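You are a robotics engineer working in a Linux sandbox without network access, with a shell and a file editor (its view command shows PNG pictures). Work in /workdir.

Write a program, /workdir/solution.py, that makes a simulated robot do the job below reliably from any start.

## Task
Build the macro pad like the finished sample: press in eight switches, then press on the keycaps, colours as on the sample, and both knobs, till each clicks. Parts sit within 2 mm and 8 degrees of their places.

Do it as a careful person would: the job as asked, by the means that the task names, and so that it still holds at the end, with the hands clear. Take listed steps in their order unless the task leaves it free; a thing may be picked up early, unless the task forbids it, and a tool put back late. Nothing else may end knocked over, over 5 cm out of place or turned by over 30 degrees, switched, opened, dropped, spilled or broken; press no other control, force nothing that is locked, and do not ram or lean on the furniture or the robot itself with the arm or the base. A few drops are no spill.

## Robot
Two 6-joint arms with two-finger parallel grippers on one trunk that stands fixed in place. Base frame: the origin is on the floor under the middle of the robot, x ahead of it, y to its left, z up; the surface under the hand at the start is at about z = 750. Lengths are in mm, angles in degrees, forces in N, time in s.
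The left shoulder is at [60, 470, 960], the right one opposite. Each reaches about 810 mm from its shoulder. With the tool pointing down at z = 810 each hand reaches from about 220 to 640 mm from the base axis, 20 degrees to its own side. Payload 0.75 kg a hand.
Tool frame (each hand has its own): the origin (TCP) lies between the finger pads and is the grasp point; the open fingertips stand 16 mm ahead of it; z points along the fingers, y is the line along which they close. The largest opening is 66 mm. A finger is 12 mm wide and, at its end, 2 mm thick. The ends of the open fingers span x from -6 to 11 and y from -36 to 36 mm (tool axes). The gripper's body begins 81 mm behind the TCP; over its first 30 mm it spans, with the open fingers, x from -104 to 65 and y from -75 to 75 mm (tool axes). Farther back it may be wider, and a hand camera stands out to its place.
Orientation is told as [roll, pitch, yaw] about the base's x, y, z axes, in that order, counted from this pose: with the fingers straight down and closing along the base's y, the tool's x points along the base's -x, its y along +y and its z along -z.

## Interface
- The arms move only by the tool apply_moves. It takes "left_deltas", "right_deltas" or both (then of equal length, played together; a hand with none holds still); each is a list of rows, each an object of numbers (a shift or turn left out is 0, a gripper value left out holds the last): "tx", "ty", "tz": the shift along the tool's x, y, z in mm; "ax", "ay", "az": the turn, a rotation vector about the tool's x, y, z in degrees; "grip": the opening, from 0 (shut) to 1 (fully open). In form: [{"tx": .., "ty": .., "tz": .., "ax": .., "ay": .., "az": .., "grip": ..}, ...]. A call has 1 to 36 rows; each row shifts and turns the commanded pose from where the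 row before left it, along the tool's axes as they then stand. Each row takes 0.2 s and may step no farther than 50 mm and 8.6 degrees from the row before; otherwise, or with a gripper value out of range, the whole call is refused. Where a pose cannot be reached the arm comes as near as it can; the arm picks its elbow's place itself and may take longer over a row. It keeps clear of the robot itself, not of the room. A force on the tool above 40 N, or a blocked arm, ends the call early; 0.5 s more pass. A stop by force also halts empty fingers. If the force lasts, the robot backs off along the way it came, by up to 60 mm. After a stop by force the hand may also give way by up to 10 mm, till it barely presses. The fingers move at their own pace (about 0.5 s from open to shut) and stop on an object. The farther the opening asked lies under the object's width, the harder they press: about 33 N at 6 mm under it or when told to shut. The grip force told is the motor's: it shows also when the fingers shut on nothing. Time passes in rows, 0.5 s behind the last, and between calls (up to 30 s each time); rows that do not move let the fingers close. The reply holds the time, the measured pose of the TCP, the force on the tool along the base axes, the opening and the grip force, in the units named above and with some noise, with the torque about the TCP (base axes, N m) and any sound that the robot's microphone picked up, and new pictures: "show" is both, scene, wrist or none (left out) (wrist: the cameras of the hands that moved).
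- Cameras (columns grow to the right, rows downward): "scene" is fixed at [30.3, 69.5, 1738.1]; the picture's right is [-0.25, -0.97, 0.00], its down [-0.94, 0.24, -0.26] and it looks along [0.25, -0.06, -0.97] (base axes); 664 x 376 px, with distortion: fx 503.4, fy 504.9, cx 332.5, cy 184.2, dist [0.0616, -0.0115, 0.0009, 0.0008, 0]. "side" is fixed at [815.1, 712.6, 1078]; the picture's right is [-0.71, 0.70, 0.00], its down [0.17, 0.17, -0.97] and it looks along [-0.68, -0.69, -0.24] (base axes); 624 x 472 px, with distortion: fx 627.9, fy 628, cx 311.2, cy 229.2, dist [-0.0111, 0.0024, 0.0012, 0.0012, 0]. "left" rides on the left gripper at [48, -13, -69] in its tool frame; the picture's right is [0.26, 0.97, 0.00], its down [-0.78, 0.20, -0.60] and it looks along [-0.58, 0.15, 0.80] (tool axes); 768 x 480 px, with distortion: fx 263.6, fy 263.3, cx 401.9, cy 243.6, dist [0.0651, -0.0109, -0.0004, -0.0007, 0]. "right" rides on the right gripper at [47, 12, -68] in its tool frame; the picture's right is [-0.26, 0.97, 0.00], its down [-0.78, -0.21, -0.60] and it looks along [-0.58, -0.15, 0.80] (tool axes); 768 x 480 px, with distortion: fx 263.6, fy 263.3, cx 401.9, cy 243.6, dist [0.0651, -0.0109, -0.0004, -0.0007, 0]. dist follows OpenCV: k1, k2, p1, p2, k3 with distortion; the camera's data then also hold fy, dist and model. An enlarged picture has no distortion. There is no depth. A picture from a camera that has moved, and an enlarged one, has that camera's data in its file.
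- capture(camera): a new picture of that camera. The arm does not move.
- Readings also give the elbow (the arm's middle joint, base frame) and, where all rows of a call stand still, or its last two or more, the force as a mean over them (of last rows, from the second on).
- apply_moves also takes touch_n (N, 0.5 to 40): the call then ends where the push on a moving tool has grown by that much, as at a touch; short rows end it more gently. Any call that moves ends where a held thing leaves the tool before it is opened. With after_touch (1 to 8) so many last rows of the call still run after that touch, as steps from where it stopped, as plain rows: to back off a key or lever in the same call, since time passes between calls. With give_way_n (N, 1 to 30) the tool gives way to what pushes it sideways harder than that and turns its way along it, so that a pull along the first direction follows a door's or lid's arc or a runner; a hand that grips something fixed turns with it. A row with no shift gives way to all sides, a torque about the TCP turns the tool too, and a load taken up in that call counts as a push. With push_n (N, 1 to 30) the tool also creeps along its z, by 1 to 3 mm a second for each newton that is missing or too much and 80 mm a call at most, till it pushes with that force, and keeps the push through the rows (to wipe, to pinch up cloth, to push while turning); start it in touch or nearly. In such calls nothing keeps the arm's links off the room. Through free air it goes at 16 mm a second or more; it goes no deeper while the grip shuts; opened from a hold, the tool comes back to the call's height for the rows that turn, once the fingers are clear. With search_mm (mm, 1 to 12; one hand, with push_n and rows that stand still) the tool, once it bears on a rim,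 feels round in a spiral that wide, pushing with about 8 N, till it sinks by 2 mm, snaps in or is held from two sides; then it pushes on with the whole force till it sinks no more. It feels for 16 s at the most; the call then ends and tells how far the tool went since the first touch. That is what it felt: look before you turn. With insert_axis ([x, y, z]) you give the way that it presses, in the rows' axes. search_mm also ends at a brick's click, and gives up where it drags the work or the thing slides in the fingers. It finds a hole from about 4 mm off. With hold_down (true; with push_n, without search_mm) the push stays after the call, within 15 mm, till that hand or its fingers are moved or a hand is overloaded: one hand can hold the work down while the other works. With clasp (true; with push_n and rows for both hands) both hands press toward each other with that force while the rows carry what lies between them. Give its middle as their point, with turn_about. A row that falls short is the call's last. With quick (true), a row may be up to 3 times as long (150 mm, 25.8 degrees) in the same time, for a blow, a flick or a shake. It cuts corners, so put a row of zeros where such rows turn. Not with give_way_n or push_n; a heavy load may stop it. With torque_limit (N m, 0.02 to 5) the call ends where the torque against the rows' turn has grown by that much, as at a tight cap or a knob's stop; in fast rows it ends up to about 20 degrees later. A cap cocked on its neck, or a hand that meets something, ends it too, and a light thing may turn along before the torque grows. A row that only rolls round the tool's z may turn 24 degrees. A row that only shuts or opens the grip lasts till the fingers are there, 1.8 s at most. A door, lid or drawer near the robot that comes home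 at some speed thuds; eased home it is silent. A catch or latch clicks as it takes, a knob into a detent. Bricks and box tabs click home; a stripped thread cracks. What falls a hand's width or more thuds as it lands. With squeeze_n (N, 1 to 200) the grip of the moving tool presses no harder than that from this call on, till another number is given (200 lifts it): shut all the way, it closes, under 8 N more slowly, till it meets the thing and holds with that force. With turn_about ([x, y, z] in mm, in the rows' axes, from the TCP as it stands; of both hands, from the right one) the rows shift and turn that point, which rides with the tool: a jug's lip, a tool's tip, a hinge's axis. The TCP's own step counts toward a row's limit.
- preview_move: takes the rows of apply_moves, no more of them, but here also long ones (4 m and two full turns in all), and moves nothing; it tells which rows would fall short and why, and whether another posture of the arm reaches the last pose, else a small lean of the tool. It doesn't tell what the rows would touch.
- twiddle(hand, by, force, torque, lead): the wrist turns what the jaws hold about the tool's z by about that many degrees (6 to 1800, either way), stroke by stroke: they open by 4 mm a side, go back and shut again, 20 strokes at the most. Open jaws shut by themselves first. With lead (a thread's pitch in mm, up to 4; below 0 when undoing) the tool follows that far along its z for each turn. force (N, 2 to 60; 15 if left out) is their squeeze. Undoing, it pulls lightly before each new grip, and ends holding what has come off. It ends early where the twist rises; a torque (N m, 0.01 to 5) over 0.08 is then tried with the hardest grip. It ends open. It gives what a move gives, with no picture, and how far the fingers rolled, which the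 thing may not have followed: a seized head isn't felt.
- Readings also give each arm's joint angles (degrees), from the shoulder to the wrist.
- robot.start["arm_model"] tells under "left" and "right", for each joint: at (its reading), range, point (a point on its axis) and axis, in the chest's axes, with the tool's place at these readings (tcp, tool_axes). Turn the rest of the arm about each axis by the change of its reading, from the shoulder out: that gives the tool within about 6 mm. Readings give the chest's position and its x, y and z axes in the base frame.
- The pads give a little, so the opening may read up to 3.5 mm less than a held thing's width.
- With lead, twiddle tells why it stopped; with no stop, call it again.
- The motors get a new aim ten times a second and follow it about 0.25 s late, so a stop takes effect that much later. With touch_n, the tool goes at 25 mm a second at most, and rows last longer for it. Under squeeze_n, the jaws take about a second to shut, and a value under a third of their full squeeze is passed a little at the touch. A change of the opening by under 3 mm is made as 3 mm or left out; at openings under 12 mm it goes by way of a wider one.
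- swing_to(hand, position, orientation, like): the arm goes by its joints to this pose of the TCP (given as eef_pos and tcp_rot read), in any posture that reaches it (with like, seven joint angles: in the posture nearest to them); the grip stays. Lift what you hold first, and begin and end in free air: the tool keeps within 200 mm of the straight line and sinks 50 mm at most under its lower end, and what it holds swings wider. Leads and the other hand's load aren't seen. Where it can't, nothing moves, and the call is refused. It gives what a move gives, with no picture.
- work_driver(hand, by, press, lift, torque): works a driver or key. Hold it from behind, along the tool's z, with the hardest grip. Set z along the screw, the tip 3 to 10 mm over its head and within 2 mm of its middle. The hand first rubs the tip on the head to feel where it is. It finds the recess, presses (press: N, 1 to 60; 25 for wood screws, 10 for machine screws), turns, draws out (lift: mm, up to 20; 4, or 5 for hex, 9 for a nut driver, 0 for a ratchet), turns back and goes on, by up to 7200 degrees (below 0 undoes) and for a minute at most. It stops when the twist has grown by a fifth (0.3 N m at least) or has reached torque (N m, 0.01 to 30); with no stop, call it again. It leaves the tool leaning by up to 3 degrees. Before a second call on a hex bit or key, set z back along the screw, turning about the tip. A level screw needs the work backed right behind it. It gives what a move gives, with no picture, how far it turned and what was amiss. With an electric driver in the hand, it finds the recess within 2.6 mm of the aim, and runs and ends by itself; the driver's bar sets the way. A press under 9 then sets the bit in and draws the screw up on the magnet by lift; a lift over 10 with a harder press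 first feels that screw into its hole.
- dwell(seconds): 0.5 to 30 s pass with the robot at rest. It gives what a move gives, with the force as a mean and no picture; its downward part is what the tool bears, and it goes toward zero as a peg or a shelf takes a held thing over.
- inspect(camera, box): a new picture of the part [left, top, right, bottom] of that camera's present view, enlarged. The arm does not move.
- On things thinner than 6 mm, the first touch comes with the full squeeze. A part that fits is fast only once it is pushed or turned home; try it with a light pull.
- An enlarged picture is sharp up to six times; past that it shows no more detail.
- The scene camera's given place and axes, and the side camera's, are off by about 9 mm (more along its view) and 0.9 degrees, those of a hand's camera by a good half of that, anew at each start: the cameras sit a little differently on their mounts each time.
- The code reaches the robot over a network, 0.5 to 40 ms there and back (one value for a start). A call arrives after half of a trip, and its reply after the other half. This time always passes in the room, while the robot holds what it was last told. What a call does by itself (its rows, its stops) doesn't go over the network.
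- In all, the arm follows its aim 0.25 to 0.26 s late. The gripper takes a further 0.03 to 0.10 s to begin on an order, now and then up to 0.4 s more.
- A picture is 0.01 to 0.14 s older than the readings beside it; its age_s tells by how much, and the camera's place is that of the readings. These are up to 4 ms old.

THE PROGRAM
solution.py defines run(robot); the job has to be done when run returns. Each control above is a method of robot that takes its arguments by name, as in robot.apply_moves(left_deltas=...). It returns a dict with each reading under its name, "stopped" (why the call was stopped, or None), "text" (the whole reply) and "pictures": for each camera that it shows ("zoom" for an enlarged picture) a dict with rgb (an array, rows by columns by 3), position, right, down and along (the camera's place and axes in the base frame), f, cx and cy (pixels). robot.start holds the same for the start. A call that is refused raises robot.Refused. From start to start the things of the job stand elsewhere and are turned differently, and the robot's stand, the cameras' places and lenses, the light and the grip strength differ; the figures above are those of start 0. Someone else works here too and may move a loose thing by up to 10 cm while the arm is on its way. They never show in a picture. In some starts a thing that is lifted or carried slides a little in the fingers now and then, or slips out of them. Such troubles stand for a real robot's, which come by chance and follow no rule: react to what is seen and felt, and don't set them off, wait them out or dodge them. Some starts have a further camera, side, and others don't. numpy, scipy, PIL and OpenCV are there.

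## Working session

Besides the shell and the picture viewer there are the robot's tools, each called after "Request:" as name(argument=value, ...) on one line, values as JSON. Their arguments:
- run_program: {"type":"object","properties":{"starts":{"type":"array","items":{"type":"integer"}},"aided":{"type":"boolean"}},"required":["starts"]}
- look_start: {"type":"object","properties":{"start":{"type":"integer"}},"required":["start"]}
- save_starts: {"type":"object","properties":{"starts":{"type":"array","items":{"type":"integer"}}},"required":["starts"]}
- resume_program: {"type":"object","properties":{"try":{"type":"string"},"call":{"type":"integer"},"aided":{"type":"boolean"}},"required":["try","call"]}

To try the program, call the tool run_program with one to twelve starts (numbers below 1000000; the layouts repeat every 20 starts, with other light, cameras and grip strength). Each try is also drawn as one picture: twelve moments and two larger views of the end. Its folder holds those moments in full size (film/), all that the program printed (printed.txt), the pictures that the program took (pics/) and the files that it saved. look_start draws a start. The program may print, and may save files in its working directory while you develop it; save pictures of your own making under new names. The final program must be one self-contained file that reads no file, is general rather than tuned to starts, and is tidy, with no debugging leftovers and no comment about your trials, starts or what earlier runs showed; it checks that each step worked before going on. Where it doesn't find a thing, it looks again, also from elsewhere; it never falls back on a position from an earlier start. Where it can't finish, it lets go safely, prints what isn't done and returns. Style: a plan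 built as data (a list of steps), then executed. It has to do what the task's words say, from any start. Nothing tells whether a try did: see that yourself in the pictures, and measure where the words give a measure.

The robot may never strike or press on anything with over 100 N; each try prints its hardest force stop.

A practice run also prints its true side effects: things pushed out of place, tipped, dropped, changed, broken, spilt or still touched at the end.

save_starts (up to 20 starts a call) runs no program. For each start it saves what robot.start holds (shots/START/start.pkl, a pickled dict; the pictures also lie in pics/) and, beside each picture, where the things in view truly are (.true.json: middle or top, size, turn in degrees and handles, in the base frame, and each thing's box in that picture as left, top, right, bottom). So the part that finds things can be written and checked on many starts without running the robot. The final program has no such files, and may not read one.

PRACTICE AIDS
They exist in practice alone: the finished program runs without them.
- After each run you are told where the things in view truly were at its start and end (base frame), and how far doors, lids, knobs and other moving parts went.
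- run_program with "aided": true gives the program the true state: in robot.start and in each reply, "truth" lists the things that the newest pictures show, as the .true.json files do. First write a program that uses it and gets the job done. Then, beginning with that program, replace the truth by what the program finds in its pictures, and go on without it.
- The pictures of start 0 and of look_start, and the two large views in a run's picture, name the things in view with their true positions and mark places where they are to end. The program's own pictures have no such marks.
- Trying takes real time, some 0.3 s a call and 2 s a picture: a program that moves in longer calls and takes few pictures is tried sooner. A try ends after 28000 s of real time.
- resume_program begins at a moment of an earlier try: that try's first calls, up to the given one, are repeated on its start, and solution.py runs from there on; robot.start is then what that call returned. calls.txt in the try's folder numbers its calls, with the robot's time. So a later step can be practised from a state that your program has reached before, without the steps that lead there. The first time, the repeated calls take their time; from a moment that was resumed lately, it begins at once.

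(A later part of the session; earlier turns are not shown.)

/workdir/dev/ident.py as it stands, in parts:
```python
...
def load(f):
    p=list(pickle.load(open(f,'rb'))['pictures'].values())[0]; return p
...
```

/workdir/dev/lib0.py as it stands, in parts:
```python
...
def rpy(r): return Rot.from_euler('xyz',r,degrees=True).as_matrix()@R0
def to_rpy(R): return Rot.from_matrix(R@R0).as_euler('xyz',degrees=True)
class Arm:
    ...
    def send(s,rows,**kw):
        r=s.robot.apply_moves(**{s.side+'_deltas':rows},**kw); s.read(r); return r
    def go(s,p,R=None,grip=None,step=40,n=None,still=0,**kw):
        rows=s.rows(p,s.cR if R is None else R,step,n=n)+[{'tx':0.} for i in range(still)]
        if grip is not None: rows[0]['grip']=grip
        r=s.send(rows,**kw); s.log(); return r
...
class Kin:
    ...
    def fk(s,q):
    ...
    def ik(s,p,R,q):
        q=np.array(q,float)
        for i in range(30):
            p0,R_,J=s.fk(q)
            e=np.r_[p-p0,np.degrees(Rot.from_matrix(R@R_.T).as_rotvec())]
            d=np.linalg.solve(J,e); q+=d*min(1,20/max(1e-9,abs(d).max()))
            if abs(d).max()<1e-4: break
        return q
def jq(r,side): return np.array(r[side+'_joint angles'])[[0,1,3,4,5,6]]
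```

View /workdir/dev/o.png

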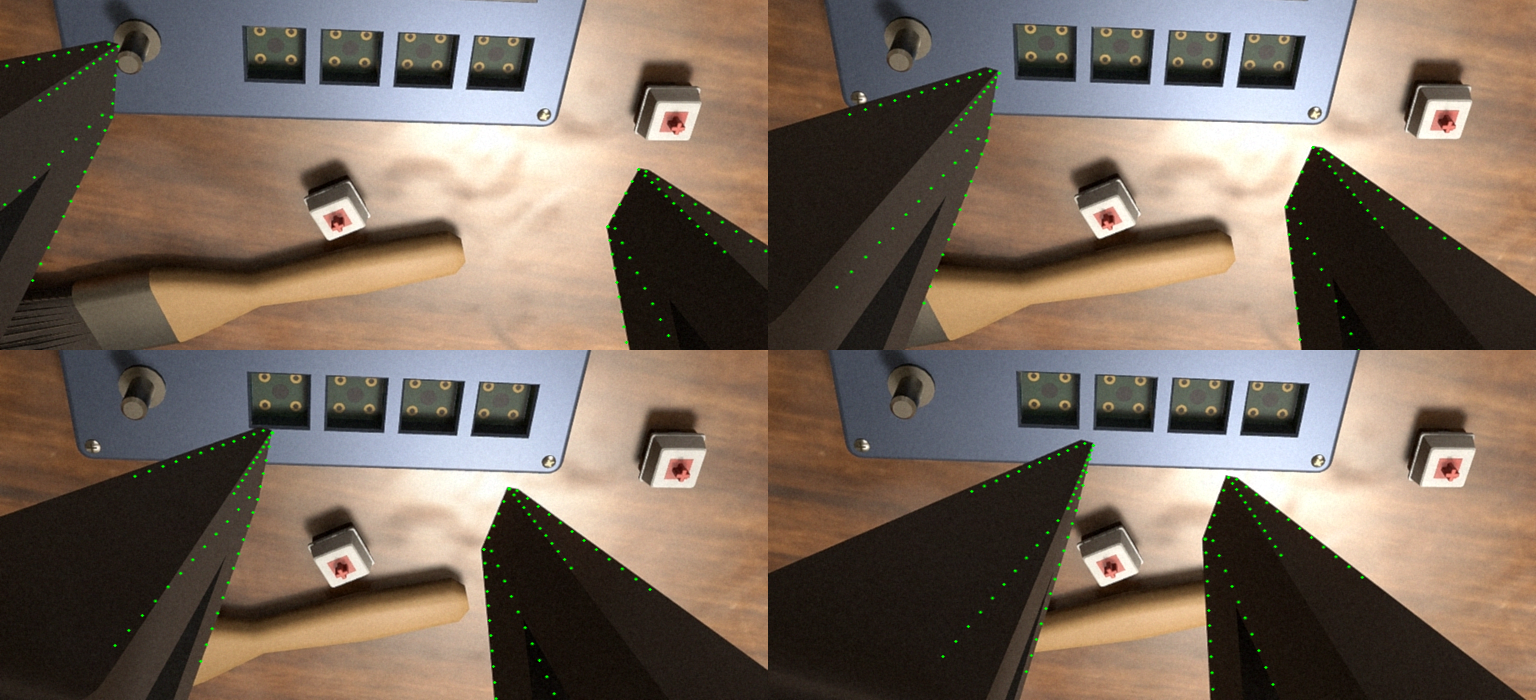

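```bash
mkdir -p /workdir/src && cd /workdir && cat > src/10_base.py <<'E'
import itertools
from dataclasses import dataclass, field

import cv2
import numpy as np
from scipy.spatial import ConvexHull
from scipy.spatial.transform import Rotation

# ---------------------------------------------------------------- geometry

UP = np.array([0.0, 0.0, 1.0])
TOOL_DOWN = np.diag([-1.0, 1.0, -1.0])


def unit(v):
    v = np.asarray(v, float)
    return v / (np.linalg.norm(v, axis=-1, keepdims=True) + 1e-12)


def rot(degrees):
    """Rotation matrix of a rotation vector."""
    return cv2.Rodrigues(np.radians(np.asarray(degrees, float)))[0]


def rotvec(R):
    return Rotation.from_matrix(R[:3, :3]).as_rotvec(degrees=True)


def rot_between(a, b):
    """The smallest rotation that takes direction a to direction b."""
    axis = np.cross(a, b)
    return rot(unit(axis) * np.degrees(np.arctan2(np.linalg.norm(axis), np.dot(a, b))))


def angle(a, b):
    return float(np.degrees(np.arccos(np.clip(unit(a) @ unit(b), -1, 1))))


def pose(p=(0, 0, 0), R=None):
    T = np.eye(4)
    T[:3, 3] = p
    if R is not None:
        T[:3, :3] = R
    return T


def flat_pose(p, yaw=0.0):
    return pose(p, rot([0, 0, yaw]))


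def inv(T):
    return pose(-T[:3, :3].T @ T[:3, 3], T[:3, :3].T)


def apply(T, points):
    return np.asarray(points, float) @ T[:3, :3].T + T[:3, 3]


def shifted(T, d):
    return pose(T[:3, 3] + d, T[:3, :3])


def gap(A, B):
    """Shift (mm) and turn (degrees) that take pose A to pose B, in their common frame."""
    return np.r_[B[:3, 3] - A[:3, 3], rotvec(B[:3, :3] @ A[:3, :3].T)]


def moved(T, d):
    return pose(T[:3, 3] + d[:3], rot(d[3:]) @ T[:3, :3])


def yaw_of(T):
    return float(np.degrees(np.arctan2(T[1, 0], T[0, 0])))


def norm(v):
    return float(np.linalg.norm(v))


E
cat > src/20_shapes.py <<'E'
# ---------------------------------------------------------------- shapes of the things (mm)

PLATE_HEIGHT = 19.0
CASE_HALF = np.array([64.0, 46.0])
KEYS = [np.array([-45.0 + 19.05 * i, y]) for y in (-27.0, 27.0) for i in range(4)]
SHAFTS = [np.array([45.0, y]) for y in (-24.0, 24.0)]
ANY, BRIGHT, DARK, RED, BLUE = range(5)  # how the inner side of an edge differs from the outer one


def ring(half, radius, z, centre=(0, 0), steps=5):
    """Corners of a rounded rectangle, anticlockwise."""
    t = np.radians(np.arange(4)[:, None] * 90 + np.linspace(0, 90, steps)).ravel()
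    corner = np.repeat([[1, 1], [-1, 1], [-1, -1], [1, -1]], steps, 0) * (np.asarray(half) - radius)
    return np.c_[corner + radius * np.c_[np.cos(t), np.sin(t)] + centre, np.full(len(t), z)]


def circle(radius, z, centre=(0, 0), steps=32):
    t = np.arange(steps) * 2 * np.pi / steps
    return np.c_[radius * np.c_[np.cos(t), np.sin(t)] + centre, np.full(steps, z)]


def edges(loop, kind=ANY, step=1.0, margin=0.0):
    """Samples along a closed loop. Each row: point, tangent, kind of edge."""
    span = np.roll(loop, -1, 0) - loop
    length = np.linalg.norm(span, axis=1)
    keep = length > 2 * margin + 0.25
    loop, span, length = loop[keep], span[keep], length[keep]
    count = np.maximum(1, np.round((length - 2 * margin) / step)).astype(int)
    side = np.repeat(np.arange(len(loop)), count)
    share = (np.arange(len(side)) - (np.cumsum(count) - count)[side] + 0.5) / count[side]
    tangent = unit(span)[side]
    along = margin + share * (length[side] - 2 * margin)
    return np.c_[loop[side] + tangent * along[:, None], tangent, np.full(len(side), kind)]


class Solid:
    """A convex body."""

    def __init__(self, *loops):
        self.corners = np.vstack(loops)
        self.planes = np.unique(ConvexHull(self.corners).equations.round(4), axis=0)

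    def hides(self, points, eye, margin):
        """Which points have this body, grown by margin, between them and the eye."""
        depth = margin - self.planes[:, 3] - points @ self.planes[:, :3].T
        rate = (eye - points) @ self.planes[:, :3].T
        cut = depth / np.where(abs(rate) < 1e-9, 1e-9, rate)
        return np.where(rate < 0, cut, 0).max(1) < np.where(rate > 0, cut, 1).min(1)

    def outline(self, eye, step=1.0):
        """Edge samples along the silhouette, anticlockwise as seen from the eye."""
        axes = rot_between(UP, unit(eye - self.corners.mean(0)))
        rays = (self.corners - eye) @ axes
        flat = (1000 * rays[:, :2] / -rays[:, 2:]).astype(np.float32)
        return edges(self.corners[cv2.convexHull(flat, returnPoints=False).ravel()], ANY, step)


@dataclass(eq=False)
class Shape:
    name: str
    solids: list  # the bodies that it is made of
    creases: np.ndarray  # edge samples that are fixed on it
    outlined: list = field(default_factory=list)  # the bodies whose silhouettes count as edges

    def __post_init__(self):
        self.corners = np.vstack([s.corners for s in self.solids])
        self.height = self.corners[:, 2].max()
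        self.centre = (self.corners.min(0) + self.corners.max(0)) / 2

    def hides(self, points, eye, margin):
        return np.any([s.hides(points, eye, margin) for s in self.solids], axis=0)

    def samples(self, eye):
        rows = np.vstack([self.creases] + [s.outline(eye) for s in self.outlined])
        return rows[~self.hides(rows[:, :3], eye, -0.08)]


def make_switch():
    base = Solid(ring(6.9, 0.5, 0.0), ring(6.9, 0.5, 5.0))
    flange = Solid(ring(7.8, 0.8, 5.0), ring(7.8, 0.8, 6.0))
    top = Solid(ring(7.35, 0.8, 6.0), ring(6.5, 1.0, 11.15), ring(6.08, 0.8, 11.58))
    bars = [Solid(ring(h, 0.1, 11.6, steps=2), ring(h, 0.1, 15.17, steps=2)) for h in ((2.0, 0.66), (0.66, 2.0))]
    creases = np.vstack([
        edges(ring(3.32, 0, 11.6), RED, 0.5, 0.4),
        edges(ring(6.08, 0.8, 11.58), BRIGHT, 1.2, 0.3),
        edges(ring(6.5, 1.0, 11.15), ANY, 1.2, 0.3),
        edges(ring(7.8, 0.8, 6.0), ANY, 1.0, 0.3),
        edges(ring(7.8, 0.8, 5.0), BRIGHT, 1.2, 0.3)])
    return Shape("switch", [base, flange, top] + bars, creases, bars)


def make_cap():
    body = Solid(ring(9.0, 1.08, 0.0), ring(8.82, 1.08, 2.47), ring(7.25, 1.95, 10.87))
    return Shape("cap", [body], edges(ring(7.25, 1.95, 10.87), ANY, 1.0), [body])


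def make_knob():
    body = Solid(circle(9.5, 0.0), circle(10.0, 0.6), circle(10.0, 15.0), circle(9.04, 16.0))
    return Shape("knob", [body], np.vstack([edges(circle(9.04, 16.0, steps=48)), edges(circle(10.0, 15.0))]), [body])


def make_case():
    """Its origin is the middle of the plate's top; x points to the knobs' end."""
    body = Solid(ring(CASE_HALF, 4.0, -PLATE_HEIGHT), ring(CASE_HALF, 4.0, -0.8), ring(CASE_HALF - 0.8, 3.5, -0.01))
    shafts = [Solid(circle(3.0, 0.0, c, 12), circle(3.0, 11.6, c, 12), circle(2.4, 12.0, c, 12)) for c in SHAFTS]
    creases = [edges(ring((35.0, 10.0), 0, 0.0, (-16.42, 0)), ANY, 2.0, 1.0),
               edges(ring(CASE_HALF - 0.3, 4.0, -0.35), BLUE, 4.0, 1.0)]
    creases += [edges(ring(7.75, 0, 0.0, c), DARK, 2.2, 1.0) for c in KEYS]
    creases += [edges(circle(5.5, 1.5, c, 16), ANY, 3.0) for c in SHAFTS]
    creases += [edges(circle(1.95, 0.05, (x, y), 8), ANY, 3.0) for x in (-59.55, 59.55) for y in (-41.5, 41.5)]
    return Shape("case", [body] + shafts, np.vstack(creases))


SWITCH, CAP, KNOB, CASE = make_switch(), make_cap(), make_knob(), make_case()


def finger(side, opening):
    """One finger, in the tool's frame."""
    tip = np.array([[4.75, 0, 16], [4.75, 1.1, 16], [-4.75, 1.1, 16], [-4.75, 0, 16]])
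    slope = np.array([[0.2, 0.0, -1], [0.12, 0.54, -1], [-0.5, 0.54, -1], [-0.5, 0.0, -1]])
    body = Solid((np.vstack([tip, tip + 50 * slope]) + [0, opening / 2, 0]) * [1, side, 1])
    return Shape("finger", [body], np.zeros((0, 7)), [body])


E
cat > src/30_fit.py <<'E'
# ---------------------------------------------------------------- fitting shapes to pictures

CONTRAST = np.array([[0, 0, 0], [0.58, 0.58, 0.58], [-0.58, -0.58, -0.58], [0.82, -0.41, -0.41], [-0.71, 0, 0.71]])


class View:
    """An undistorted picture together with the believed pose of its camera."""

    def __init__(self, picture, camera):
        self.rgb = picture["rgb"]
        self.f = picture["f"]
        self.centre = np.array([picture["cx"], picture["cy"]])
        self.camera = camera
        self.soft = cv2.GaussianBlur(np.sqrt(self.rgb.astype(np.float32) + 6), (0, 0), 0.8)

    @property
    def eye(self):
        return self.camera[:3, 3]

    def project(self, points):
        p = apply(inv(self.camera), points)
        return p[..., :2] / np.maximum(p[..., 2:], 1.0) * self.f + self.centre

    def rays(self, pixels):
        flat = (np.asarray(pixels, float) - self.centre) / self.f
        return np.concatenate([flat, np.ones_like(flat[..., :1])], -1) @ self.camera[:3, :3].T

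    def on_level(self, pixels, z):
        """Where the pixels' rays meet the height z."""
        rays = self.rays(pixels)
        return self.eye + rays * (z - self.eye[2]) / np.minimum(rays[..., 2:], -1e-3)

    def inside(self, pixels, margin=2):
        size = np.array(self.rgb.shape[1::-1])
        return np.all((pixels > margin) & (pixels < size - 1 - margin), axis=-1)

    def scale(self, point):
        """Pixels per mm at a point."""
        return self.f / max(apply(inv(self.camera), point)[2], 1.0)

    def read(self, pixels, image=None):
        pixels = pixels.astype(np.float32)
        image = self.soft if image is None else image
        return cv2.remap(image, pixels[..., 0], pixels[..., 1], cv2.INTER_LINEAR, borderMode=cv2.BORDER_REPLICATE)

    def covered(self, points, blockers, margin=0.6):
        """Which points lie behind one of the (shape, pose) pairs."""
        hidden = np.zeros(len(points), bool)
        for shape, T in blockers:
            back = inv(T)
            hidden |= shape.hides(apply(back, points), apply(back, self.eye), margin)
        return hidden


class Edges:
    """The picture's edge strength across each visible edge sample of a shape at a pose."""

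    def __init__(self, view, shape, T, reach, blockers=()):
        rows = shape.samples(apply(inv(T), view.eye))
        self.total = len(rows)
        points = apply(T, rows[:, :3])
        pixels = view.project(points)
        keep = view.inside(pixels, 3) & ~view.covered(points, blockers)
        self.rows, self.points, self.pixels = rows[keep], points[keep], pixels[keep]
        self.view, self.reach = view, int(np.ceil(reach))
        if len(self.rows) < 8:
            raise Lost(f"too little of the {shape.name} is in view")
        tangent = unit(view.project(self.points + 0.1 * self.rows[:, 3:6] @ T[:3, :3].T) - self.pixels)
        self.normal = np.c_[-tangent[:, 1], tangent[:, 0]]
        across = np.arange(-self.reach - 2, self.reach + 3)
        line = self.pixels[:, None] + across[:, None] * self.normal[:, None]
        profile = sum(view.read(line + k * tangent[:, None]) for k in (-1.5, 0, 1.5)) / 3
        step = profile[:, :-2] - profile[:, 2:]
        kind = self.rows[:, 6].astype(int)
        signed = np.maximum(np.einsum("nsc,nc->ns", step, CONTRAST[kind]), 0)
        self.strength = np.where((kind == ANY)[:, None], np.linalg.norm(step, axis=2), signed)
        self.strength *= view.inside(line[:, 1:-1], 0)

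    def jacobian(self, points, pivot):
        """Pixels across each edge per mm and per degree (about the pivot) of the shape's motion."""
        axes = self.view.camera[:3, :3]
        p = (points - self.view.eye) @ axes
        pull = np.c_[self.normal, -(self.normal * p[:, :2]).sum(1) / p[:, 2]] * self.view.f / p[:, 2:]
        pull = pull @ axes.T
        return np.c_[pull, np.radians(np.cross(points - pivot, pull))]

    def peaks(self, count=4, floor=0.3):
        """Offsets and strengths of the strongest edges across each sample."""
        a, b, c = self.strength[:, :-2], self.strength[:, 1:-1], self.strength[:, 2:]
        height = np.where((b >= a) & (b > c) & (b > floor), b, 0)
        offset = np.arange(-self.reach, self.reach + 1) + 0.5 * (a - c) / np.minimum(a - 2 * b + c, -1e-6)
        best = np.argsort(-height, axis=1)[:, :count]
        return np.take_along_axis(offset, best, 1), np.take_along_axis(height, best, 1)

    def votes(self, offsets, blur):
        """How well edges are met if the samples move by these offsets (one row of them for each guess)."""
        place, height = self.peaks(6)
        grid = np.arange(-self.reach - 1, self.reach + 2)
        near = np.exp(-0.5 * ((grid[:, None] - place[:, None]) / blur) ** 2)
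        merit = (near * (height / (height + 1.0))[:, None]).max(2)
        merit[:, [0, -1]] = 0
        index = np.clip(np.rint(offsets).astype(int) + self.reach + 1, 0, len(grid) - 1)
        return merit[np.arange(len(merit)), index].mean(-1)


class Lost(Exception):
    """Something wasn't found where it was looked for."""


@dataclass
class Fit:
    pose: np.ndarray
    score: float  # share of the visible edge samples that lie on an edge of the picture
    count: int  # number of visible edge samples
    spread: np.ndarray  # covariance of shift and turn about the shape's centre


def information(shift, turn, axes=np.eye(3)):
    """Inverse covariance of a pose, from its standard deviations along the given axes."""
    result = np.zeros((6, 6))
    result[:3, :3] = axes @ np.diag(1 / (np.ones(3) * shift) ** 2) @ axes.T
    result[3:, 3:] = axes @ np.diag(1 / (np.ones(3) * turn) ** 2) @ axes.T
    return result


def refine(view, shape, T, prior, info, blockers=(), reaches=(6, 3, 2)):
    """Pull the shape onto the picture's edges, held near the prior pose by the information matrix."""
    middle = pose(shape.centre)
    for reach in reaches:
        seen = Edges(view, shape, T, reach + 1, blockers)
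        place, height = seen.peaks()
        merit = height / (height + 0.7)
        index = np.arange(len(place))
        for width in np.geomspace(0.7 * reach, max(0.3 * reach, 0.7), 4):
            points = apply(T, seen.rows[:, :3])
            miss = place - ((view.project(points) - seen.pixels) * seen.normal).sum(1)[:, None]
            weight = merit / (1 + (miss / width) ** 2) ** 2
            pick = weight.argmax(1)
            miss, weight = miss[index, pick], weight[index, pick]
            J = seen.jacobian(points, apply(T, shape.centre))
            noise = max(width, 0.8) ** 2
            H = J.T @ (J * weight[:, None]) / noise + info
            pull = J.T @ (weight * miss) / noise + info @ gap(T @ middle, prior @ middle)
            T = moved(T @ middle, np.linalg.solve(H, pull)) @ inv(middle)
    hit = (merit[index, pick] > 0) * np.exp(-0.5 * (miss / 0.8) ** 2) * np.sqrt(merit[index, pick])
    return Fit(T, float(hit.mean()), len(hit), np.linalg.inv(H))


def locate(view, shape, guess, info, blockers=(), reach=4.0, tries=3, prior=None):
    """Search up to reach mm around the guess, then refine the best few places."""
    pivot = apply(guess, shape.centre)
    scale = view.scale(pivot)
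    span = max(reach * scale, 3.0)
    seen = Edges(view, shape, guess, 1.42 * span, blockers)
    pitch = max(1.0, span / 14)
    steps = np.arange(-np.ceil(span / pitch), np.ceil(span / pitch) + 1) * pitch
    shifts = np.stack(np.meshgrid(steps, steps), -1)
    score = seen.votes(shifts @ seen.normal.T, max(1.5, pitch)).astype(np.float32)
    tops = np.argwhere(score == cv2.dilate(score, np.ones((3, 3))))
    tops = sorted(tops, key=lambda ij: -score[tuple(ij)])[:tries]
    fits = []
    for ij in tops:
        start = shifted(guess, view.camera[:3, :2] @ shifts[tuple(ij)] / scale)
        fits.append(refine(view, shape, start, guess if prior is None else prior, info, blockers))
    return max(fits, key=lambda fit: fit.score)


E
cat dev/lib0.py > solution.py; cat >> solution.py <<'E'
def run(robot):
    sys.stdout=open('log.txt','w')
    A={s:Arm(robot,s) for s in ('left','right')}
    rng=np.random.default_rng(0)
    case=[t for t in robot.start['truth'] if 'case' in t['name']][0]
    data=[]
    for side,sg in (('left',1),('right',-1)):
        L=A[side]; O=A['right' if sg>0 else 'left']
        O.go([330,-330*sg,1000],rpy([0,0,0]))
        def zat(w,z):
            c=L.r['pictures'][side]; d=np.array(w)-c['position']
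            u=c['cx']+c['f']*(d@c['right'])/(d@c['along']); v=c['cy']+c['f']*(d@c['down'])/(d@c['along'])
            a,b=384/z,240/z
            u=min(max(u,a),768-a); v=min(max(v,b),480-b)
            return robot.inspect(camera=side,box=[u-a,v-b,u+a,v+b])
        L.go([330,130*sg,950],rpy([0,0,0]))
        L.go([300,150*sg,900],rpy([0,0,0]))
        for g in (1,0.6,0.25):
            L.go(L.cp,grip=g,still=3); r=robot.inspect(camera=side,box=[274,130,530,290]); data.append(('fing',side,L.r,r['pictures']['zoom'],None))
        L.go(L.cp,grip=1)
        c=np.array(case['centre']); sh=np.array([60,470*sg,960])
        n=0
        while n<(22 if sg>0 else 10):
            p=np.array([rng.uniform(280,520),sg*rng.uniform(-50,400),rng.uniform(850,980)])
            d=c-p; 
            yaw=np.degrees(np.arctan2(d[1],d[0])) if np.hypot(*d[:2])>60 else rng.uniform(-130,130)
            if abs(yaw)>130: continue
            R=Rot.from_rotvec([rng.uniform(-12,12),rng.uniform(-12,12),0],degrees=True).as_matrix()@rpy([0,0,yaw+rng.uniform(-20,20)])
            w=p-200*R[:,2]
            if not 300<np.linalg.norm(w-sh)<570: continue
            cam=p+R@[48,0,-69]; dd=R.T@(c-cam); dist=np.linalg.norm(dd)
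            if np.degrees(np.arctan2(-dd[0],dd[2]))>38 or np.degrees(np.arctan2(-dd[0],dd[2]))<5: continue
            y0=to_rpy(L.cR)[2]
            if abs(y0-to_rpy(R)[2])>150: L.go(L.cp,rpy([0,0,0]))
            if 'every row' not in robot.preview_move(**{side+'_deltas':Arm.rows(type('x',(),dict(cp=L.cp,cR=L.cR))(),p,R)})['text']: continue
            n+=1
            L.go(p,R,still=3,show='wrist'); r=zat(c,min(6,dist/70))
            t=[t for t in L.r['truth'] if 'case' in t['name']]
            data.append(('case',side,{k:v for k,v in L.r.items() if k!='pictures'},r['pictures']['zoom'],t,L.cp.copy(),L.cR.copy()))
        L.go([330,200*sg,980],rpy([0,0,0]))
    pickle.dump(data,open('data.pkl','wb'))
    sys.stdout.flush()
E
```

```text
(no output)
```

Request:
run_program(starts=[0,7,10], aided=true)

```text
start 0: the program ran to its end; ended at 121 s after 122 calls; force stops 0; side effects: none; picture: runs/006_start0/film.png
truly, at the start (base frame, mm): macro pad case middle [411.0, 113.0, 765.0], turned -81.0 degrees; key switch middle [257.0, 90.0, 758.0], turned 14.0 degrees; red blank keycap middle [359.0, -159.0, 755.0], turned 97.0 degrees; key switch middle [248.0, 283.0, 758.0], turned -62.0 degrees; white blank keycap middle [293.0, -94.0, 760.0], turned -177.0 degrees; key switch middle [467.0, 324.0, 758.0], turned 106.0 degrees; teal blank keycap middle [286.0, -225.0, 755.0], turned 29.0 degrees; key switch middle [494.0, 133.0, 758.0], turned 38.0 degrees; yellow blank keycap middle [290.0, 239.0, 755.0], turned 11.0 degrees; key switch middle [441.0, 219.0, 758.0], turned 11.0 degrees; teal blank keycap middle [260.0, 46.0, 755.0], turned 174.0 degrees; key switch middle [310.0, 357.0, 758.0], turned 115.0 degrees; yellow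 blank keycap middle [351.0, -203.0, 755.0], turned -147.0 degrees; key switch middle [256.0, 432.0, 758.0], turned 20.0 degrees; white blank keycap middle [357.0, 214.0, 755.0], turned -72.0 degrees; key switch middle [226.0, 379.0, 758.0], turned 21.0 degrees
truly, at the end (base frame, mm): macro pad case middle [411.0, 113.0, 765.0], turned -81.0 degrees; key switch middle [257.0, 90.0, 758.0], turned 14.0 degrees; red blank keycap middle [359.0, -159.0, 755.0], turned 97.0 degrees; key switch middle [248.0, 283.0, 758.0], turned -62.0 degrees; white blank keycap middle [293.0, -94.0, 760.0], turned -177.0 degrees; key switch middle [467.0, 324.0, 758.0], turned 106.0 degrees; teal blank keycap middle [286.0, -225.0, 755.0], turned 29.0 degrees; key switch middle [494.0, 133.0, 758.0], turned 38.0 degrees; yellow blank keycap middle [290.0, 239.0, 755.0], turned 11.0 degrees; key switch middle [441.0, 219.0, 758.0], turned 11.0 degrees; teal blank keycap middle [260.0, 46.0, 755.0], turned 174.0 degrees; key switch middle [310.0, 357.0, 758.0], turned 115.0 degrees; yellow blank keycap middle [351.0, -203.0, 755.0], turned -147.0 degrees; key switch middle [256.0, 432.0, 758.0], turned 20.0 degrees; white blank keycap middle [357.0, 214.0, 755.0], turned -72.0 degrees; key switch middle [226.0, 379.0, 758.0], turned 21.0 degrees

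start 7: the program ran to its end; ended at 105 s after 119 calls; force stops 0; side effects: none; picture: runs/006_start7/film.png
truly, at the start (base frame, mm): macro pad case middle [395.0, 30.0, 765.0], turned -90.0 degrees; key switch middle [460.0, 195.0, 758.0], turned 132.0 degrees; red blank keycap middle [328.0, -318.0, 755.0], turned 178.0 degrees; key switch middle [489.0, -21.0, 758.0], turned 149.0 degrees; white blank keycap middle [317.0, -159.0, 760.0], turned 51.0 degrees; key switch middle [291.0, 375.0, 758.0], turned -132.0 degrees; teal blank keycap middle [305.0, 126.0, 755.0], turned -54.0 degrees; key switch middle [421.0, 119.0, 758.0], turned 87.0 degrees; yellow blank keycap middle [373.0, -240.0, 755.0], turned 155.0 degrees; key switch middle [480.0, 19.0, 758.0], turned 132.0 degrees; teal blank keycap middle [380.0, -286.0, 755.0], turned -123.0 degrees; key switch middle [316.0, 40.0, 758.0], turned -31.0 degrees; yellow blank keycap middle [240.0, -309.0, 755.0], turned -105.0 degrees; key switch middle [492.0, 273.0, 758.0], turned 7.0 degrees; white blank keycap middle [240.0, -23.0, 755.0], turned -11.0 degrees; key switch middle [230.0, 59.0, 758.0], turned -45.0 degrees
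truly, at the end (base frame, mm): macro pad case middle [395.0, 30.0, 765.0], turned -90.0 degrees; key switch middle [460.0, 195.0, 758.0], turned 132.0 degrees; red blank keycap middle [328.0, -318.0, 755.0], turned 178.0 degrees; key switch middle [489.0, -21.0, 758.0], turned 149.0 degrees; white blank keycap middle [317.0, -159.0, 760.0], turned 51.0 degrees; key switch middle [291.0, 375.0, 758.0], turned -132.0 degrees; teal blank keycap middle [305.0, 126.0, 755.0], turned -54.0 degrees; key switch middle [421.0, 119.0, 758.0], turned 87.0 degrees; yellow blank keycap middle [373.0, -240.0, 755.0], turned 155.0 degrees; key switch middle [480.0, 19.0, 758.0], turned 132.0 degrees; teal blank keycap middle [380.0, -286.0, 755.0], turned -123.0 degrees; key switch middle [316.0, 40.0, 758.0], turned -31.0 degrees; yellow blank keycap middle [240.0, -309.0, 755.0], turned -105.0 degrees; key switch middle [492.0, 273.0, 758.0], turned 7.0 degrees; white blank keycap middle [240.0, -23.0, 755.0], turned -11.0 degrees; key switch middle [230.0, 59.0, 758.0], turned -45.0 degrees

start 10: the program ran to its end; ended at 116 s after 119 calls; force stops 0; side effects: none; picture: runs/006_start10/film.png
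truly, at the start (base frame, mm): macro pad case middle [379.0, 10.0, 765.0], turned 10.0 degrees; key switch middle [536.0, 117.0, 758.0], turned 157.0 degrees; red blank keycap middle [352.0, -236.0, 755.0], turned -4.0 degrees; key switch middle [230.0, 20.0, 758.0], turned 46.0 degrees; white blank keycap middle [302.0, -305.0, 755.0], turned 166.0 degrees; key switch middle [295.0, -88.0, 763.0], turned -137.0 degrees; teal blank keycap middle [346.0, -291.0, 755.0], turned 16.0 degrees; key switch middle [475.0, 192.0, 758.0], turned 108.0 degrees; yellow blank keycap middle [245.0, -200.0, 760.0], turned 112.0 degrees; key switch middle [296.0, 208.0, 758.0], turned 81.0 degrees; teal blank keycap middle [240.0, -43.0, 755.0], turned -26.0 degrees; key switch middle [471.0, 131.0, 758.0], turned -37.0 degrees; yellow blank keycap middle [287.0, -256.0, 760.0], turned 171.0 degrees; key switch middle [276.0, 14.0, 758.0], turned 46.0 degrees; white blank keycap middle [249.0, 88.0, 755.0], turned 130.0 degrees; key switch middle [316.0, 105.0, 758.0], turned -167.0 degrees
truly, at the end (base frame, mm): macro pad case middle [379.0, 10.0, 765.0], turned 10.0 degrees; key switch middle [536.0, 117.0, 758.0], turned 157.0 degrees; red blank keycap middle [352.0, -236.0, 755.0], turned -4.0 degrees; key switch middle [230.0, 20.0, 758.0], turned 46.0 degrees; white blank keycap middle [302.0, -305.0, 755.0], turned 166.0 degrees; key switch middle [295.0, -88.0, 763.0], turned -137.0 degrees; teal blank keycap middle [346.0, -291.0, 755.0], turned 16.0 degrees; key switch middle [475.0, 192.0, 758.0], turned 108.0 degrees; yellow blank keycap middle [245.0, -200.0, 760.0], turned 112.0 degrees; key switch middle [296.0, 208.0, 758.0], turned 81.0 degrees; teal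 blank keycap middle [240.0, -43.0, 755.0], turned -26.0 degrees; key switch middle [471.0, 131.0, 758.0], turned -37.0 degrees; yellow blank keycap middle [287.0, -256.0, 760.0], turned 171.0 degrees; key switch middle [276.0, 14.0, 758.0], turned 46.0 degrees; white blank keycap middle [249.0, 88.0, 755.0], turned 130.0 degrees; key switch middle [316.0, 105.0, 758.0], turned -167.0 degrees
```

```bash
cd /workdir && cat > dev/core.py <<'E'
import glob,sys,pickle,time
sys.path.insert(0,'/workdir/dev')
for f in sorted(glob.glob('/workdir/src/[0-8]*.py')): exec(compile(open(f).read(),f,'exec'),globals())
from plot import grid,panel
np.set_printoptions(suppress=True,linewidth=200,precision=2)
def cam_of(p):
    u,_,vt=np.linalg.svd(np.array([p['right'],p['down'],p['along']]).T); return pose(p['position'],u@vt)
def show(view,items,blockers=(),z=1,crop=None,txt=''):
    im=cv2.resize(view.rgb[...,::-1],None,fx=z,fy=z,interpolation=cv2.INTER_AREA if z<1 else cv2.INTER_CUBIC).copy()
    for k,(shape,T) in enumerate(items):
        rows=shape.samples(apply(inv(T),view.eye)); P=apply(T,rows[:,:3]); P=P[~view.covered(P,[b for b in blockers if b[1] is not T])]
        for u in (view.project(P)+.5)*z-.5:
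            if abs(u).max()<5000: cv2.circle(im,(int(u[0]*16),int(u[1]*16)),13,[(0,255,0),(255,0,255),(255,255,0)][k%3],-1,cv2.LINE_AA,4)
    if crop:
        c=(view.project(apply(items[0][1],items[0][0].centre))*z).astype(int); c=np.clip(c,crop,np.maximum(crop,np.array(im.shape[1::-1])-crop)); im=im[c[1]-crop:c[1]+crop,c[0]-crop:c[0]+crop].copy()
    cv2.putText(im,txt,(3,14),0,.45,(0,0,0),3);cv2.putText(im,txt,(3,14),0,.45,(255,255,0))
    return im
E
cat > dev/k1.py <<'E'
from core import *
out={}
for s,(x,y,yaw) in {0:(411,113,-81),7:(395,30,-90),10:(379,10,10)}.items():
    D=pickle.load(open(f'/workdir/runs/006_start{s}/data.pkl','rb')); T=flat_pose([x,y,769],yaw); ims=[]; last={}
    for d in D:
        if d[0]!='case': continue
        side,r,p=d[1:4]; v=View(p,cam_of(p)); tool=pose(r[side+'_eef_pos'],Rotation.from_euler('xyz',r[side+'_tcp_rot'],degrees=True).as_matrix()@TOOL_DOWN)
        bl=[(finger(k,66),tool) for k in(-1,1)]
        t=time.time(); best=None
        g=last.get(side,T)
        for dy in (0,-3,3):
            f=locate(v,CASE,moved(g,np.r_[0,0,0,0,0,dy]),information(20,5),bl,reach=22,tries=3)
            f=locate(v,CASE,f.pose,information(20,5),bl,reach=4,tries=3)
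            f=refine(v,CASE,f.pose,f.pose,information(20,5),bl,(8,5,3,2))
            if best is None or f.score>best.score: best=f
            if best.score>.6: break
        f=best
        if f.score>.5:
            last[side]=f.pose
            out.setdefault((s,side),[]).append((r,v.camera,inv(f.pose)@v.camera,d[5],d[6],T))
        if s==0 or f.score<.5: print(s,side,tool[:3,3].round(),'%.2f'%f.score,f.count,gap(T,f.pose).round(1),'%.2f'%(time.time()-t))
pickle.dump(out,open('/workdir/dev/calib.pkl','wb'))
E
cd dev; python3 k1.py
```

```text
0 left [453. 195. 972.] 0.57 254 [ -7.9 -20.4   4.7  -1.9  -0.6   0.8] 0.27
0 left [362. 126. 954.] 0.80 372 [ -5.6 -18.8  -1.5  -3.4   1.9   1. ] 0.10
0 left [396. 187. 955.] 0.62 398 [ -0.2 -22.6   6.2  -4.    0.8   1.4] 0.11
0 left [461. 180. 973.] 0.51 397 [ -6.4 -21.2   9.2  -4.    0.4   1.1] 0.32
0 left [365. 145. 967.] 0.84 372 [-0.5 -9.8  2.4 -3.4  1.2  1.3] 0.11
0 left [412. 218. 957.] 0.53 372 [  2.8 -21.8  10.5  -4.    0.2   1.6] 0.30
0 left [322. 130. 970.] 0.80 430 [ -2.4 -17.   -1.   -3.6   1.6   1.2] 0.11
0 left [423. 246. 971.] 0.48 382 [  2.2 -23.6  12.5  -3.2   0.4   1.3] 0.34
0 left [334. 116. 907.] 0.77 426 [-1.1 -8.4 -1.7 -3.2  1.6  1.6] 0.11
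0 left [381. 140. 929.] 0.70 398 [ -6.8 -20.3  -1.7  -3.9   1.8   1.2] 0.11
0 left [450. 206. 950.] 0.46 381 [ -2.2 -23.    6.2  -3.1   1.1   0.7] 0.30
0 left [364.  28. 904.] 0.72 408 [-6.6 -3.5 -6.  -3.1  2.1  0.7] 0.10
0 left [441. 113. 877.] 0.74 384 [-3.7 -2.8  1.6 -3.4  0.8  1.6] 0.11
0 left [361.  59. 937.] 0.76 396 [-4.  -7.6 -3.9 -3.4  1.9  0.8] 0.10
0 left [388. 126. 872.] 0.82 353 [-0.2 -3.7  0.  -3.6  1.4  1.7] 0.10
0 left [365. 182. 897.] 0.59 385 [  6.2 -11.7   7.5  -3.4   0.7   2.3] 0.30
0 left [366. 189. 883.] 0.61 358 [ -0.2 -13.5   1.9  -3.4   1.6   1.9] 0.10
0 left [406. 252. 938.] 0.53 393 [  4.1 -19.7  12.6  -3.6   0.1   1.9] 0.31
0 left [349.  54. 944.] 0.52 364 [ -5.3 -23.6  -4.7  -2.9   2.2   0.8] 0.31
0 left [441. 186. 946.] 0.44 388 [ -7.3 -21.5   4.5  -2.8   1.8   0.8] 0.29
0 left [293.  41. 936.] 0.71 426 [-5.7 -9.  -8.4 -3.1  2.2  0.9] 0.11
0 left [308. 175. 950.] 0.65 416 [ -0.2 -14.4   3.6  -3.2   1.4   1.7] 0.12
0 right [329.  19. 956.] 0.72 434 [  5.2  -2.4 -14.6   1.2   3.8  -5.6] 0.23
0 right [313.  12. 878.] 0.75 398 [ 10.7  -5.2 -15.8   0.9   3.6  -6.4] 0.11
0 right [370.  -3. 910.] 0.72 429 [  9.1   4.1 -11.7   1.5   3.2  -5.8] 0.11
0 right [338. -14. 934.] 0.73 406 [ 11.5  -2.5 -13.5   1.3   3.3  -5.9] 0.10
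0 right [438. -30. 920.] 0.68 387 [11.4 16.1 -2.8  2.7  3.6 -6. ] 0.10
0 right [384. -63. 946.] 0.73 364 [16.4  7.  -8.1  2.1  3.1 -6. ] 0.10
0 right [338. -29. 903.] 0.73 356 [ 18.4  -3.9 -11.9   1.9   3.4  -6.5] 0.10
0 right [429.  -4. 882.] 0.68 398 [11.4 12.1 -5.5  2.3  3.5 -6. ] 0.10
0 right [ 357. -104.  955.] 0.72 434 [19.   4.4 -8.1  1.5  3.4 -6.1] 0.11
0 right [288. -19. 961.] 0.75 422 [ 10.6  -5.9 -16.3   1.7   3.4  -6.2] 0.10
10 left [459. 181. 970.] 0.45 419 [ 6.5  8.5 -4.6  1.3  1.3  2.3] 0.31
10 left [475. 138. 963.] 0.44 417 [ 6.6  5.2 -1.8  0.7  1.2  2.4] 0.33
10 left [381. 142. 930.] 0.49 433 [-0.4 10.4 -3.6  1.2  1.3  2.1] 0.33
10 left [354. 120. 906.] 0.50 406 [ 2.2 11.8 -2.5  1.1  0.8  2.3] 0.33
10 left [426.  72. 905.] 0.47 409 [ 1.4  8.7 -1.3  1.3  1.1  2.3] 0.32
10 left [429.  87. 936.] 0.48 342 [ 3.3  7.6 -0.9  0.8  0.9  2.5] 0.29
```

```bash
cd /workdir/dev && cat > k2.py <<'E'
from core import *
from lib0 import Kin,jq,rpy
from scipy.optimize import least_squares
C=pickle.load(open('calib.pkl','rb'))
for (s,side),D in C.items():
    st=pickle.load(open(f'../shots/{s}/start.pkl','rb')); K=Kin(st,side)
    tool=lambda r:pose(r[side+'_eef_pos'],rpy(r[side+'_tcp_rot']))
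    M=inv(tool(st))@cam_of(st['pictures'][side])
    Q=[K.ik((d[1]@inv(M))[:3,3],(d[1]@inv(M))[:3,:3],jq(d[0],side)) for d in D]
    Qc=[K.ik(d[3],d[4],q) for d,q in zip(D,Q)]
    def grav(q):
        p,R,J=K.fk(q); return J[2,:]/10
    for mode in ('off','off+flex','off+flex+lash','+base'):
        def res(x,raw=False):
            o=[]
            for d,q,qc in zip(D,Q,Qc):
                dq=x[:6].copy()
                if 'flex' in mode or 'base' in mode: dq+=x[15:21]*grav(q)
                if 'lash' in mode: dq+=x[21:27]*np.tanh((qc-q)/.1)
                p,R,_=K.fk(q+dq); cam=pose(p,R)@M@pose(x[6:9],rot(x[9:12]))
                if 'base' in mode: cam=moved(pose([60,470*(1 if side=='left' else -1),960]),x[27:33])@pose([-60,-470*(1 if side=='left' else -1),-960])@cam
                g=gap(moved(d[5],np.r_[x[12:14],0,0,0,x[14]]),cam@inv(d[2])); o.append(g)
            if raw: return np.array(o)
            return np.r_[(np.array(o)/[.5,.5,.5,.15,.15,.15]).ravel(),x[:6]/3,x[6:9]/4,x[9:12]/.5,x[12:15]/.4,x[15:21]/1,x[21:27]/.3,x[27:30]/5,x[30:33]/1]
        x=least_squares(res,np.zeros(33),loss='soft_l1').x
        print(s,side,len(D),mode,'rms',np.sqrt((res(x,True)**2).mean(0)),'off',x[:6],'mnt',x[6:12],'flex',x[[16,17,19]] if mode!='off' else '', x[21:27] if 'lash' in mode else '', x[27:33] if 'base' in mode else '')
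E
python3 k2.py
```

```text
0 left 19 off rms [0.65 4.3  0.42 0.39 0.48 0.02] off [ 1.32  0.16 -0.02 -3.46  1.51  1.05] mnt [ 0.76 -4.82 -4.63  0.13  0.14  0.06] flex   
0 left 19 off+flex rms [0.64 4.29 0.39 0.39 0.48 0.02] off [ 1.2   0.76 -0.62 -3.45  1.57  1.01] mnt [ 0.76 -4.68 -4.87  0.1   0.14  0.06] flex [ 0.46 -0.6   0.21]  
0 left 19 off+flex+lash rms [0.56 4.29 0.39 0.39 0.48 0.03] off [ 1.15  0.92 -0.79 -3.45  1.56  1.04] mnt [ 0.76 -4.49 -5.16  0.1   0.15  0.06] flex [ 0.54 -0.76  0.2 ] [-0.02 -0.01 -0.02 -0.05 -0.01 -0.02] 
0 left 19 +base rms [0.62 4.3  0.39 0.39 0.47 0.03] off [ 1.4   0.16  0.13 -3.34  1.4   1.05] mnt [ 0.88 -5.01 -4.34  0.16  0.12  0.04] flex [-0.02 -0.32  0.26]  [ 7.7  -0.33  0.31 -0.05 -0.27 -0.14]
0 right 10 off rms [0.12 0.09 0.16 0.05 0.07 0.03] off [ 1.26 -0.1   0.01 -3.25 -0.56 -4.79] mnt [ -0.23  -0.06 -13.9   -0.04   0.17   0.04] flex   
0 right 10 off+flex rms [0.13 0.09 0.15 0.05 0.07 0.03] off [ 1.27 -0.02 -0.05 -3.26 -0.55 -4.79] mnt [ -0.27  -0.1  -13.95  -0.04   0.18   0.04] flex [ 0.06 -0.06 -0.1 ]  
0 right 10 off+flex+lash rms [0.12 0.1  0.14 0.04 0.06 0.04] off [ 1.27  0.02 -0.   -3.3  -0.53 -4.72] mnt [ -0.16  -0.12 -13.76  -0.05   0.19   0.05] flex [ 0.13  0.   -0.22] [ 0.01  0.01  0.02  0.02  0.02 -0.03] 
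0 right 10 +base rms [0.11 0.1  0.14 0.05 0.05 0.03] off [ 0.86 -0.41  0.15 -3.24 -0.62 -4.77] mnt [ -0.34  -0.9  -13.54  -0.13   0.2    0.05] flex [ 0.01 -0.11 -0.09]  [-2.76  2.8   1.42 -0.26  0.11  0.09]
7 left 22 off rms [0.21 0.27 0.26 0.08 0.13 0.04] off [ 0.65  0.18 -0.08 -1.51 -0.3  -0.45] mnt [ 3.16  1.09 -5.53 -0.01  0.22  0.13] flex   
7 left 22 off+flex rms [0.23 0.23 0.22 0.07 0.13 0.04] off [ 0.67  0.07  0.12 -1.53 -0.38 -0.43] mnt [ 3.17  1.34 -5.7   0.01  0.22  0.12] flex [-0.12  0.24 -0.05]  
7 left 22 off+flex+lash rms [0.23 0.23 0.22 0.07 0.12 0.04] off [ 0.66  0.07  0.15 -1.52 -0.39 -0.43] mnt [ 3.22  1.39 -5.69  0.01  0.21  0.12] flex [-0.11  0.25 -0.04] [ 0.02  0.    0.01  0.02  0.01 -0.01] 
7 left 22 +base rms [0.15 0.14 0.12 0.04 0.11 0.03] off [ 0.44 -0.14  0.25 -1.3  -0.44 -0.4 ] mnt [ 3.55  1.55 -5.66  0.06  0.11  0.05] flex [-0.12  0.12  0.12]  [-0.96 -1.44  0.03  0.3  -0.24 -0.05]
7 right 10 off rms [0.2  0.24 0.32 0.1  0.07 0.03] off [ 0.44 -0.03  0.15 -0.59 -0.9  -0.02] mnt [ 0.25  5.31  3.1  -0.08 -0.09 -0.07] flex   
7 right 10 off+flex rms [0.2  0.24 0.32 0.1  0.07 0.04] off [ 0.44 -0.13  0.19 -0.58 -0.89 -0.02] mnt [ 0.25  5.22  3.22 -0.08 -0.09 -0.07] flex [-0.09  0.09 -0.17]  
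7 right 10 off+flex+lash rms [0.18 0.25 0.29 0.1  0.07 0.04] off [ 0.45 -0.12  0.16 -0.59 -0.91 -0.02] mnt [ 0.21  5.28  3.   -0.08 -0.09 -0.07] flex [-0.11  0.06 -0.26] [-0.01 -0.   -0.01 -0.    0.01 -0.01] 
7 right 10 +base rms [0.13 0.19 0.18 0.08 0.06 0.02] off [ 0.2  -0.09  0.11 -0.43 -0.96 -0.01] mnt [ 0.14  4.96  3.77 -0.07 -0.   -0.01] flex [-0.09  0.1  -0.19]  [-2.33  0.78  1.71 -0.28 -0.16  0.02]
10 left 16 off rms [0.23 0.23 0.33 0.14 0.1  0.04] off [ 0.29  0.04 -0.1   0.24 -0.55 -3.1 ] mnt [ 1.33  4.12  3.7  -0.33  0.22  0.23] flex   
10 left 16 off+flex rms [0.3  0.22 0.25 0.15 0.1  0.05] off [ 0.24 -0.66  0.48  0.23 -0.63 -3.09] mnt [ 1.42  3.9   4.14 -0.3   0.21  0.22] flex [-0.52  0.49 -0.2 ]  
10 left 16 off+flex+lash rms [0.27 0.23 0.23 0.14 0.09 0.05] off [ 0.23 -0.59  0.47  0.21 -0.63 -3.1 ] mnt [ 1.6   3.83  4.24 -0.29  0.21  0.21] flex [-0.4   0.42 -0.24] [ 0.03  0.02  0.   -0.01  0.01 -0.  ] 
10 left 16 +base rms [0.11 0.1  0.12 0.1  0.06 0.03] off [-0.33  0.66 -0.41  0.42 -0.52 -3.15] mnt [ 1.41  4.78  3.4  -0.23  0.18  0.19] flex [ 0.06  0.09 -0.15]  [-6.52 -0.32 -0.21 -0.09 -0.42  0.04]
10 right 10 off rms [0.19 0.13 0.17 0.1  0.08 0.04] off [-0.52 -0.1  -0.    1.42  0.27  0.37] mnt [-1.8  -3.    0.26  0.13 -0.08 -0.02] flex   
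10 right 10 off+flex rms [0.18 0.12 0.14 0.1  0.08 0.04] off [-0.52 -0.33  0.1   1.41  0.28  0.39] mnt [-1.76 -3.09  0.4   0.13 -0.09 -0.02] flex [-0.22  0.15 -0.01]  
10 right 10 off+flex+lash rms [0.19 0.1  0.13 0.1  0.08 0.03] off [-0.51 -0.35  0.2   1.39  0.25  0.36] mnt [-1.87 -2.98  0.29  0.13 -0.09 -0.02] flex [-0.25  0.28 -0.04] [ 0.   -0.01 -0.03  0.03 -0.01  0.02] 
10 right 10 +base rms [0.16 0.1  0.12 0.09 0.07 0.03] off [-0.19 -0.43 -0.1   1.5   0.32  0.45] mnt [-1.7  -3.15  0.52  0.12 -0.06 -0.  ] flex [-0.13  0.01 -0.04]  [ 2.28 -2.09  0.37 -0.3   0.05 -0.02]
```

```bash
cd /workdir && cat dev/lib0.py > solution.py; cat >> solution.py <<'E'
def run(robot):
    sys.stdout=open('log.txt','w')
    np.set_printoptions(suppress=True,linewidth=200,precision=2)
    L,Rr=Arm(robot,'left'),Arm(robot,'right')
    K=Kin(robot.start,'left')
    Rr.go([330,-330,1000],rpy([0,0,0]))
    L.go([400,113,900],rpy([0,0,0]))
    L.go([400,113,850],step=10)
    log=[]
    def goq(q,n=1,still=0,tag='',via=None):
        rows=[]
        for v in (via or []):
            p,R,_=K.fk(v); rows+=L.rows(p,R,n=1)
        p,R,_=K.fk(q)
        r=L.send(rows+L.rows(p,R,n=n)+[{'tx':0.}]*still)
        log.append((tag,q.copy(),K.ik(L.p,L.R,q),jq(r,'left'),L.p.copy(),r['t'],K.fk(q)[2]))
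    q=K.ik(L.cp,L.cR,jq(L.r,'left'))
    def centre():
        q=K.ik(L.p,L.R,jq(L.r,'left'))-[0,.6,-.2,0,.1,0]; goq(q); goq(q); return q
    for j,st in ((0,.025),(2,.05),(4,.07),(1,.07),(3,.07)):
        q=centre()
        if j==1: q[1]+=.7
        for sg in (1,-1):
            if j==1 and sg<0: q[1]-=1.8
            for i in range(25):
                q[j]+=sg*st; goq(q,tag=f'r{j}')
    for j,a0,da in ((0,.15,.03),(2,.3,.06),(4,.3,.08)):
        q=centre()
        for i in range(10):
            for sg in (1,-1):
                v=q.copy(); v[j]+=sg*(a0+da*i); goq(q,via=[v],tag=f'p{j}')
    r=robot.swing_to(hand='left',position=[400,150,880],orientation=[0,0,0]); print(r['text'])
    r=robot.swing_to(hand='left',position=[400,150,885],orientation=[0,0,0]); print(r['text'])
    r=robot.swing_to(hand='left',position=[400,150,885],orientation=[0,0,0]); print(r['text'])
    print(robot.preview_move(left_deltas=[{'tx':-400}])['text'])
    print(robot.preview_move(left_deltas=[{'tx':250}])['text'])
    print(robot.preview_move(left_deltas=[{'tx':150,'tz':110},{'tx':20},{'tx':10},{'tx':10},{'tx':10},{'tx':10},{'tx':10}]))
    pickle.dump(log,open('log.pkl','wb')); sys.stdout.flush()
E
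```

```text
(no output)
```

Request:
run_program(starts=[0])

```text
start 0: the program ran to its end; ended at 258 s after 335 calls; force stops 0; side effects: none; picture: runs/007_start0/film.png
truly, at the start (base frame, mm): macro pad case middle [411.0, 113.0, 765.0], turned -81.0 degrees; key switch middle [257.0, 90.0, 758.0], turned 14.0 degrees; red blank keycap middle [359.0, -159.0, 755.0], turned 97.0 degrees; key switch middle [248.0, 283.0, 758.0], turned -62.0 degrees; white blank keycap middle [293.0, -94.0, 760.0], turned -177.0 degrees; key switch middle [467.0, 324.0, 758.0], turned 106.0 degrees; teal blank keycap middle [286.0, -225.0, 755.0], turned 29.0 degrees; key switch middle [494.0, 133.0, 758.0], turned 38.0 degrees; yellow blank keycap middle [290.0, 239.0, 755.0], turned 11.0 degrees; key switch middle [441.0, 219.0, 758.0], turned 11.0 degrees; teal blank keycap middle [260.0, 46.0, 755.0], turned 174.0 degrees; key switch middle [310.0, 357.0, 758.0], turned 115.0 degrees; yellow blank keycap middle [351.0, -203.0, 755.0], turned -147.0 degrees; key switch middle [256.0, 432.0, 758.0], turned 20.0 degrees; white blank keycap middle [357.0, 214.0, 755.0], turned -72.0 degrees; key switch middle [226.0, 379.0, 758.0], turned 21.0 degrees
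truly, at the end (base frame, mm): macro pad case middle [411.0, 113.0, 765.0], turned -81.0 degrees; key switch middle [257.0, 90.0, 758.0], turned 14.0 degrees; red blank keycap middle [359.0, -159.0, 755.0], turned 97.0 degrees; key switch middle [248.0, 283.0, 758.0], turned -62.0 degrees; white blank keycap middle [293.0, -94.0, 760.0], turned -177.0 degrees; key switch middle [467.0, 324.0, 758.0], turned 106.0 degrees; teal blank keycap middle [286.0, -225.0, 755.0], turned 29.0 degrees; key switch middle [494.0, 133.0, 758.0], turned 38.0 degrees; yellow blank keycap middle [290.0, 239.0, 755.0], turned 11.0 degrees; key switch middle [441.0, 219.0, 758.0], turned 11.0 degrees; teal blank keycap middle [260.0, 46.0, 755.0], turned 174.0 degrees; key switch middle [310.0, 357.0, 758.0], turned 115.0 degrees; yellow blank keycap middle [351.0, -203.0, 755.0], turned -147.0 degrees; key switch middle [256.0, 432.0, 758.0], turned 20.0 degrees; white blank keycap middle [357.0, 214.0, 755.0], turned -72.0 degrees; key switch middle [226.0, 379.0, 758.0], turned 21.0 degrees
```

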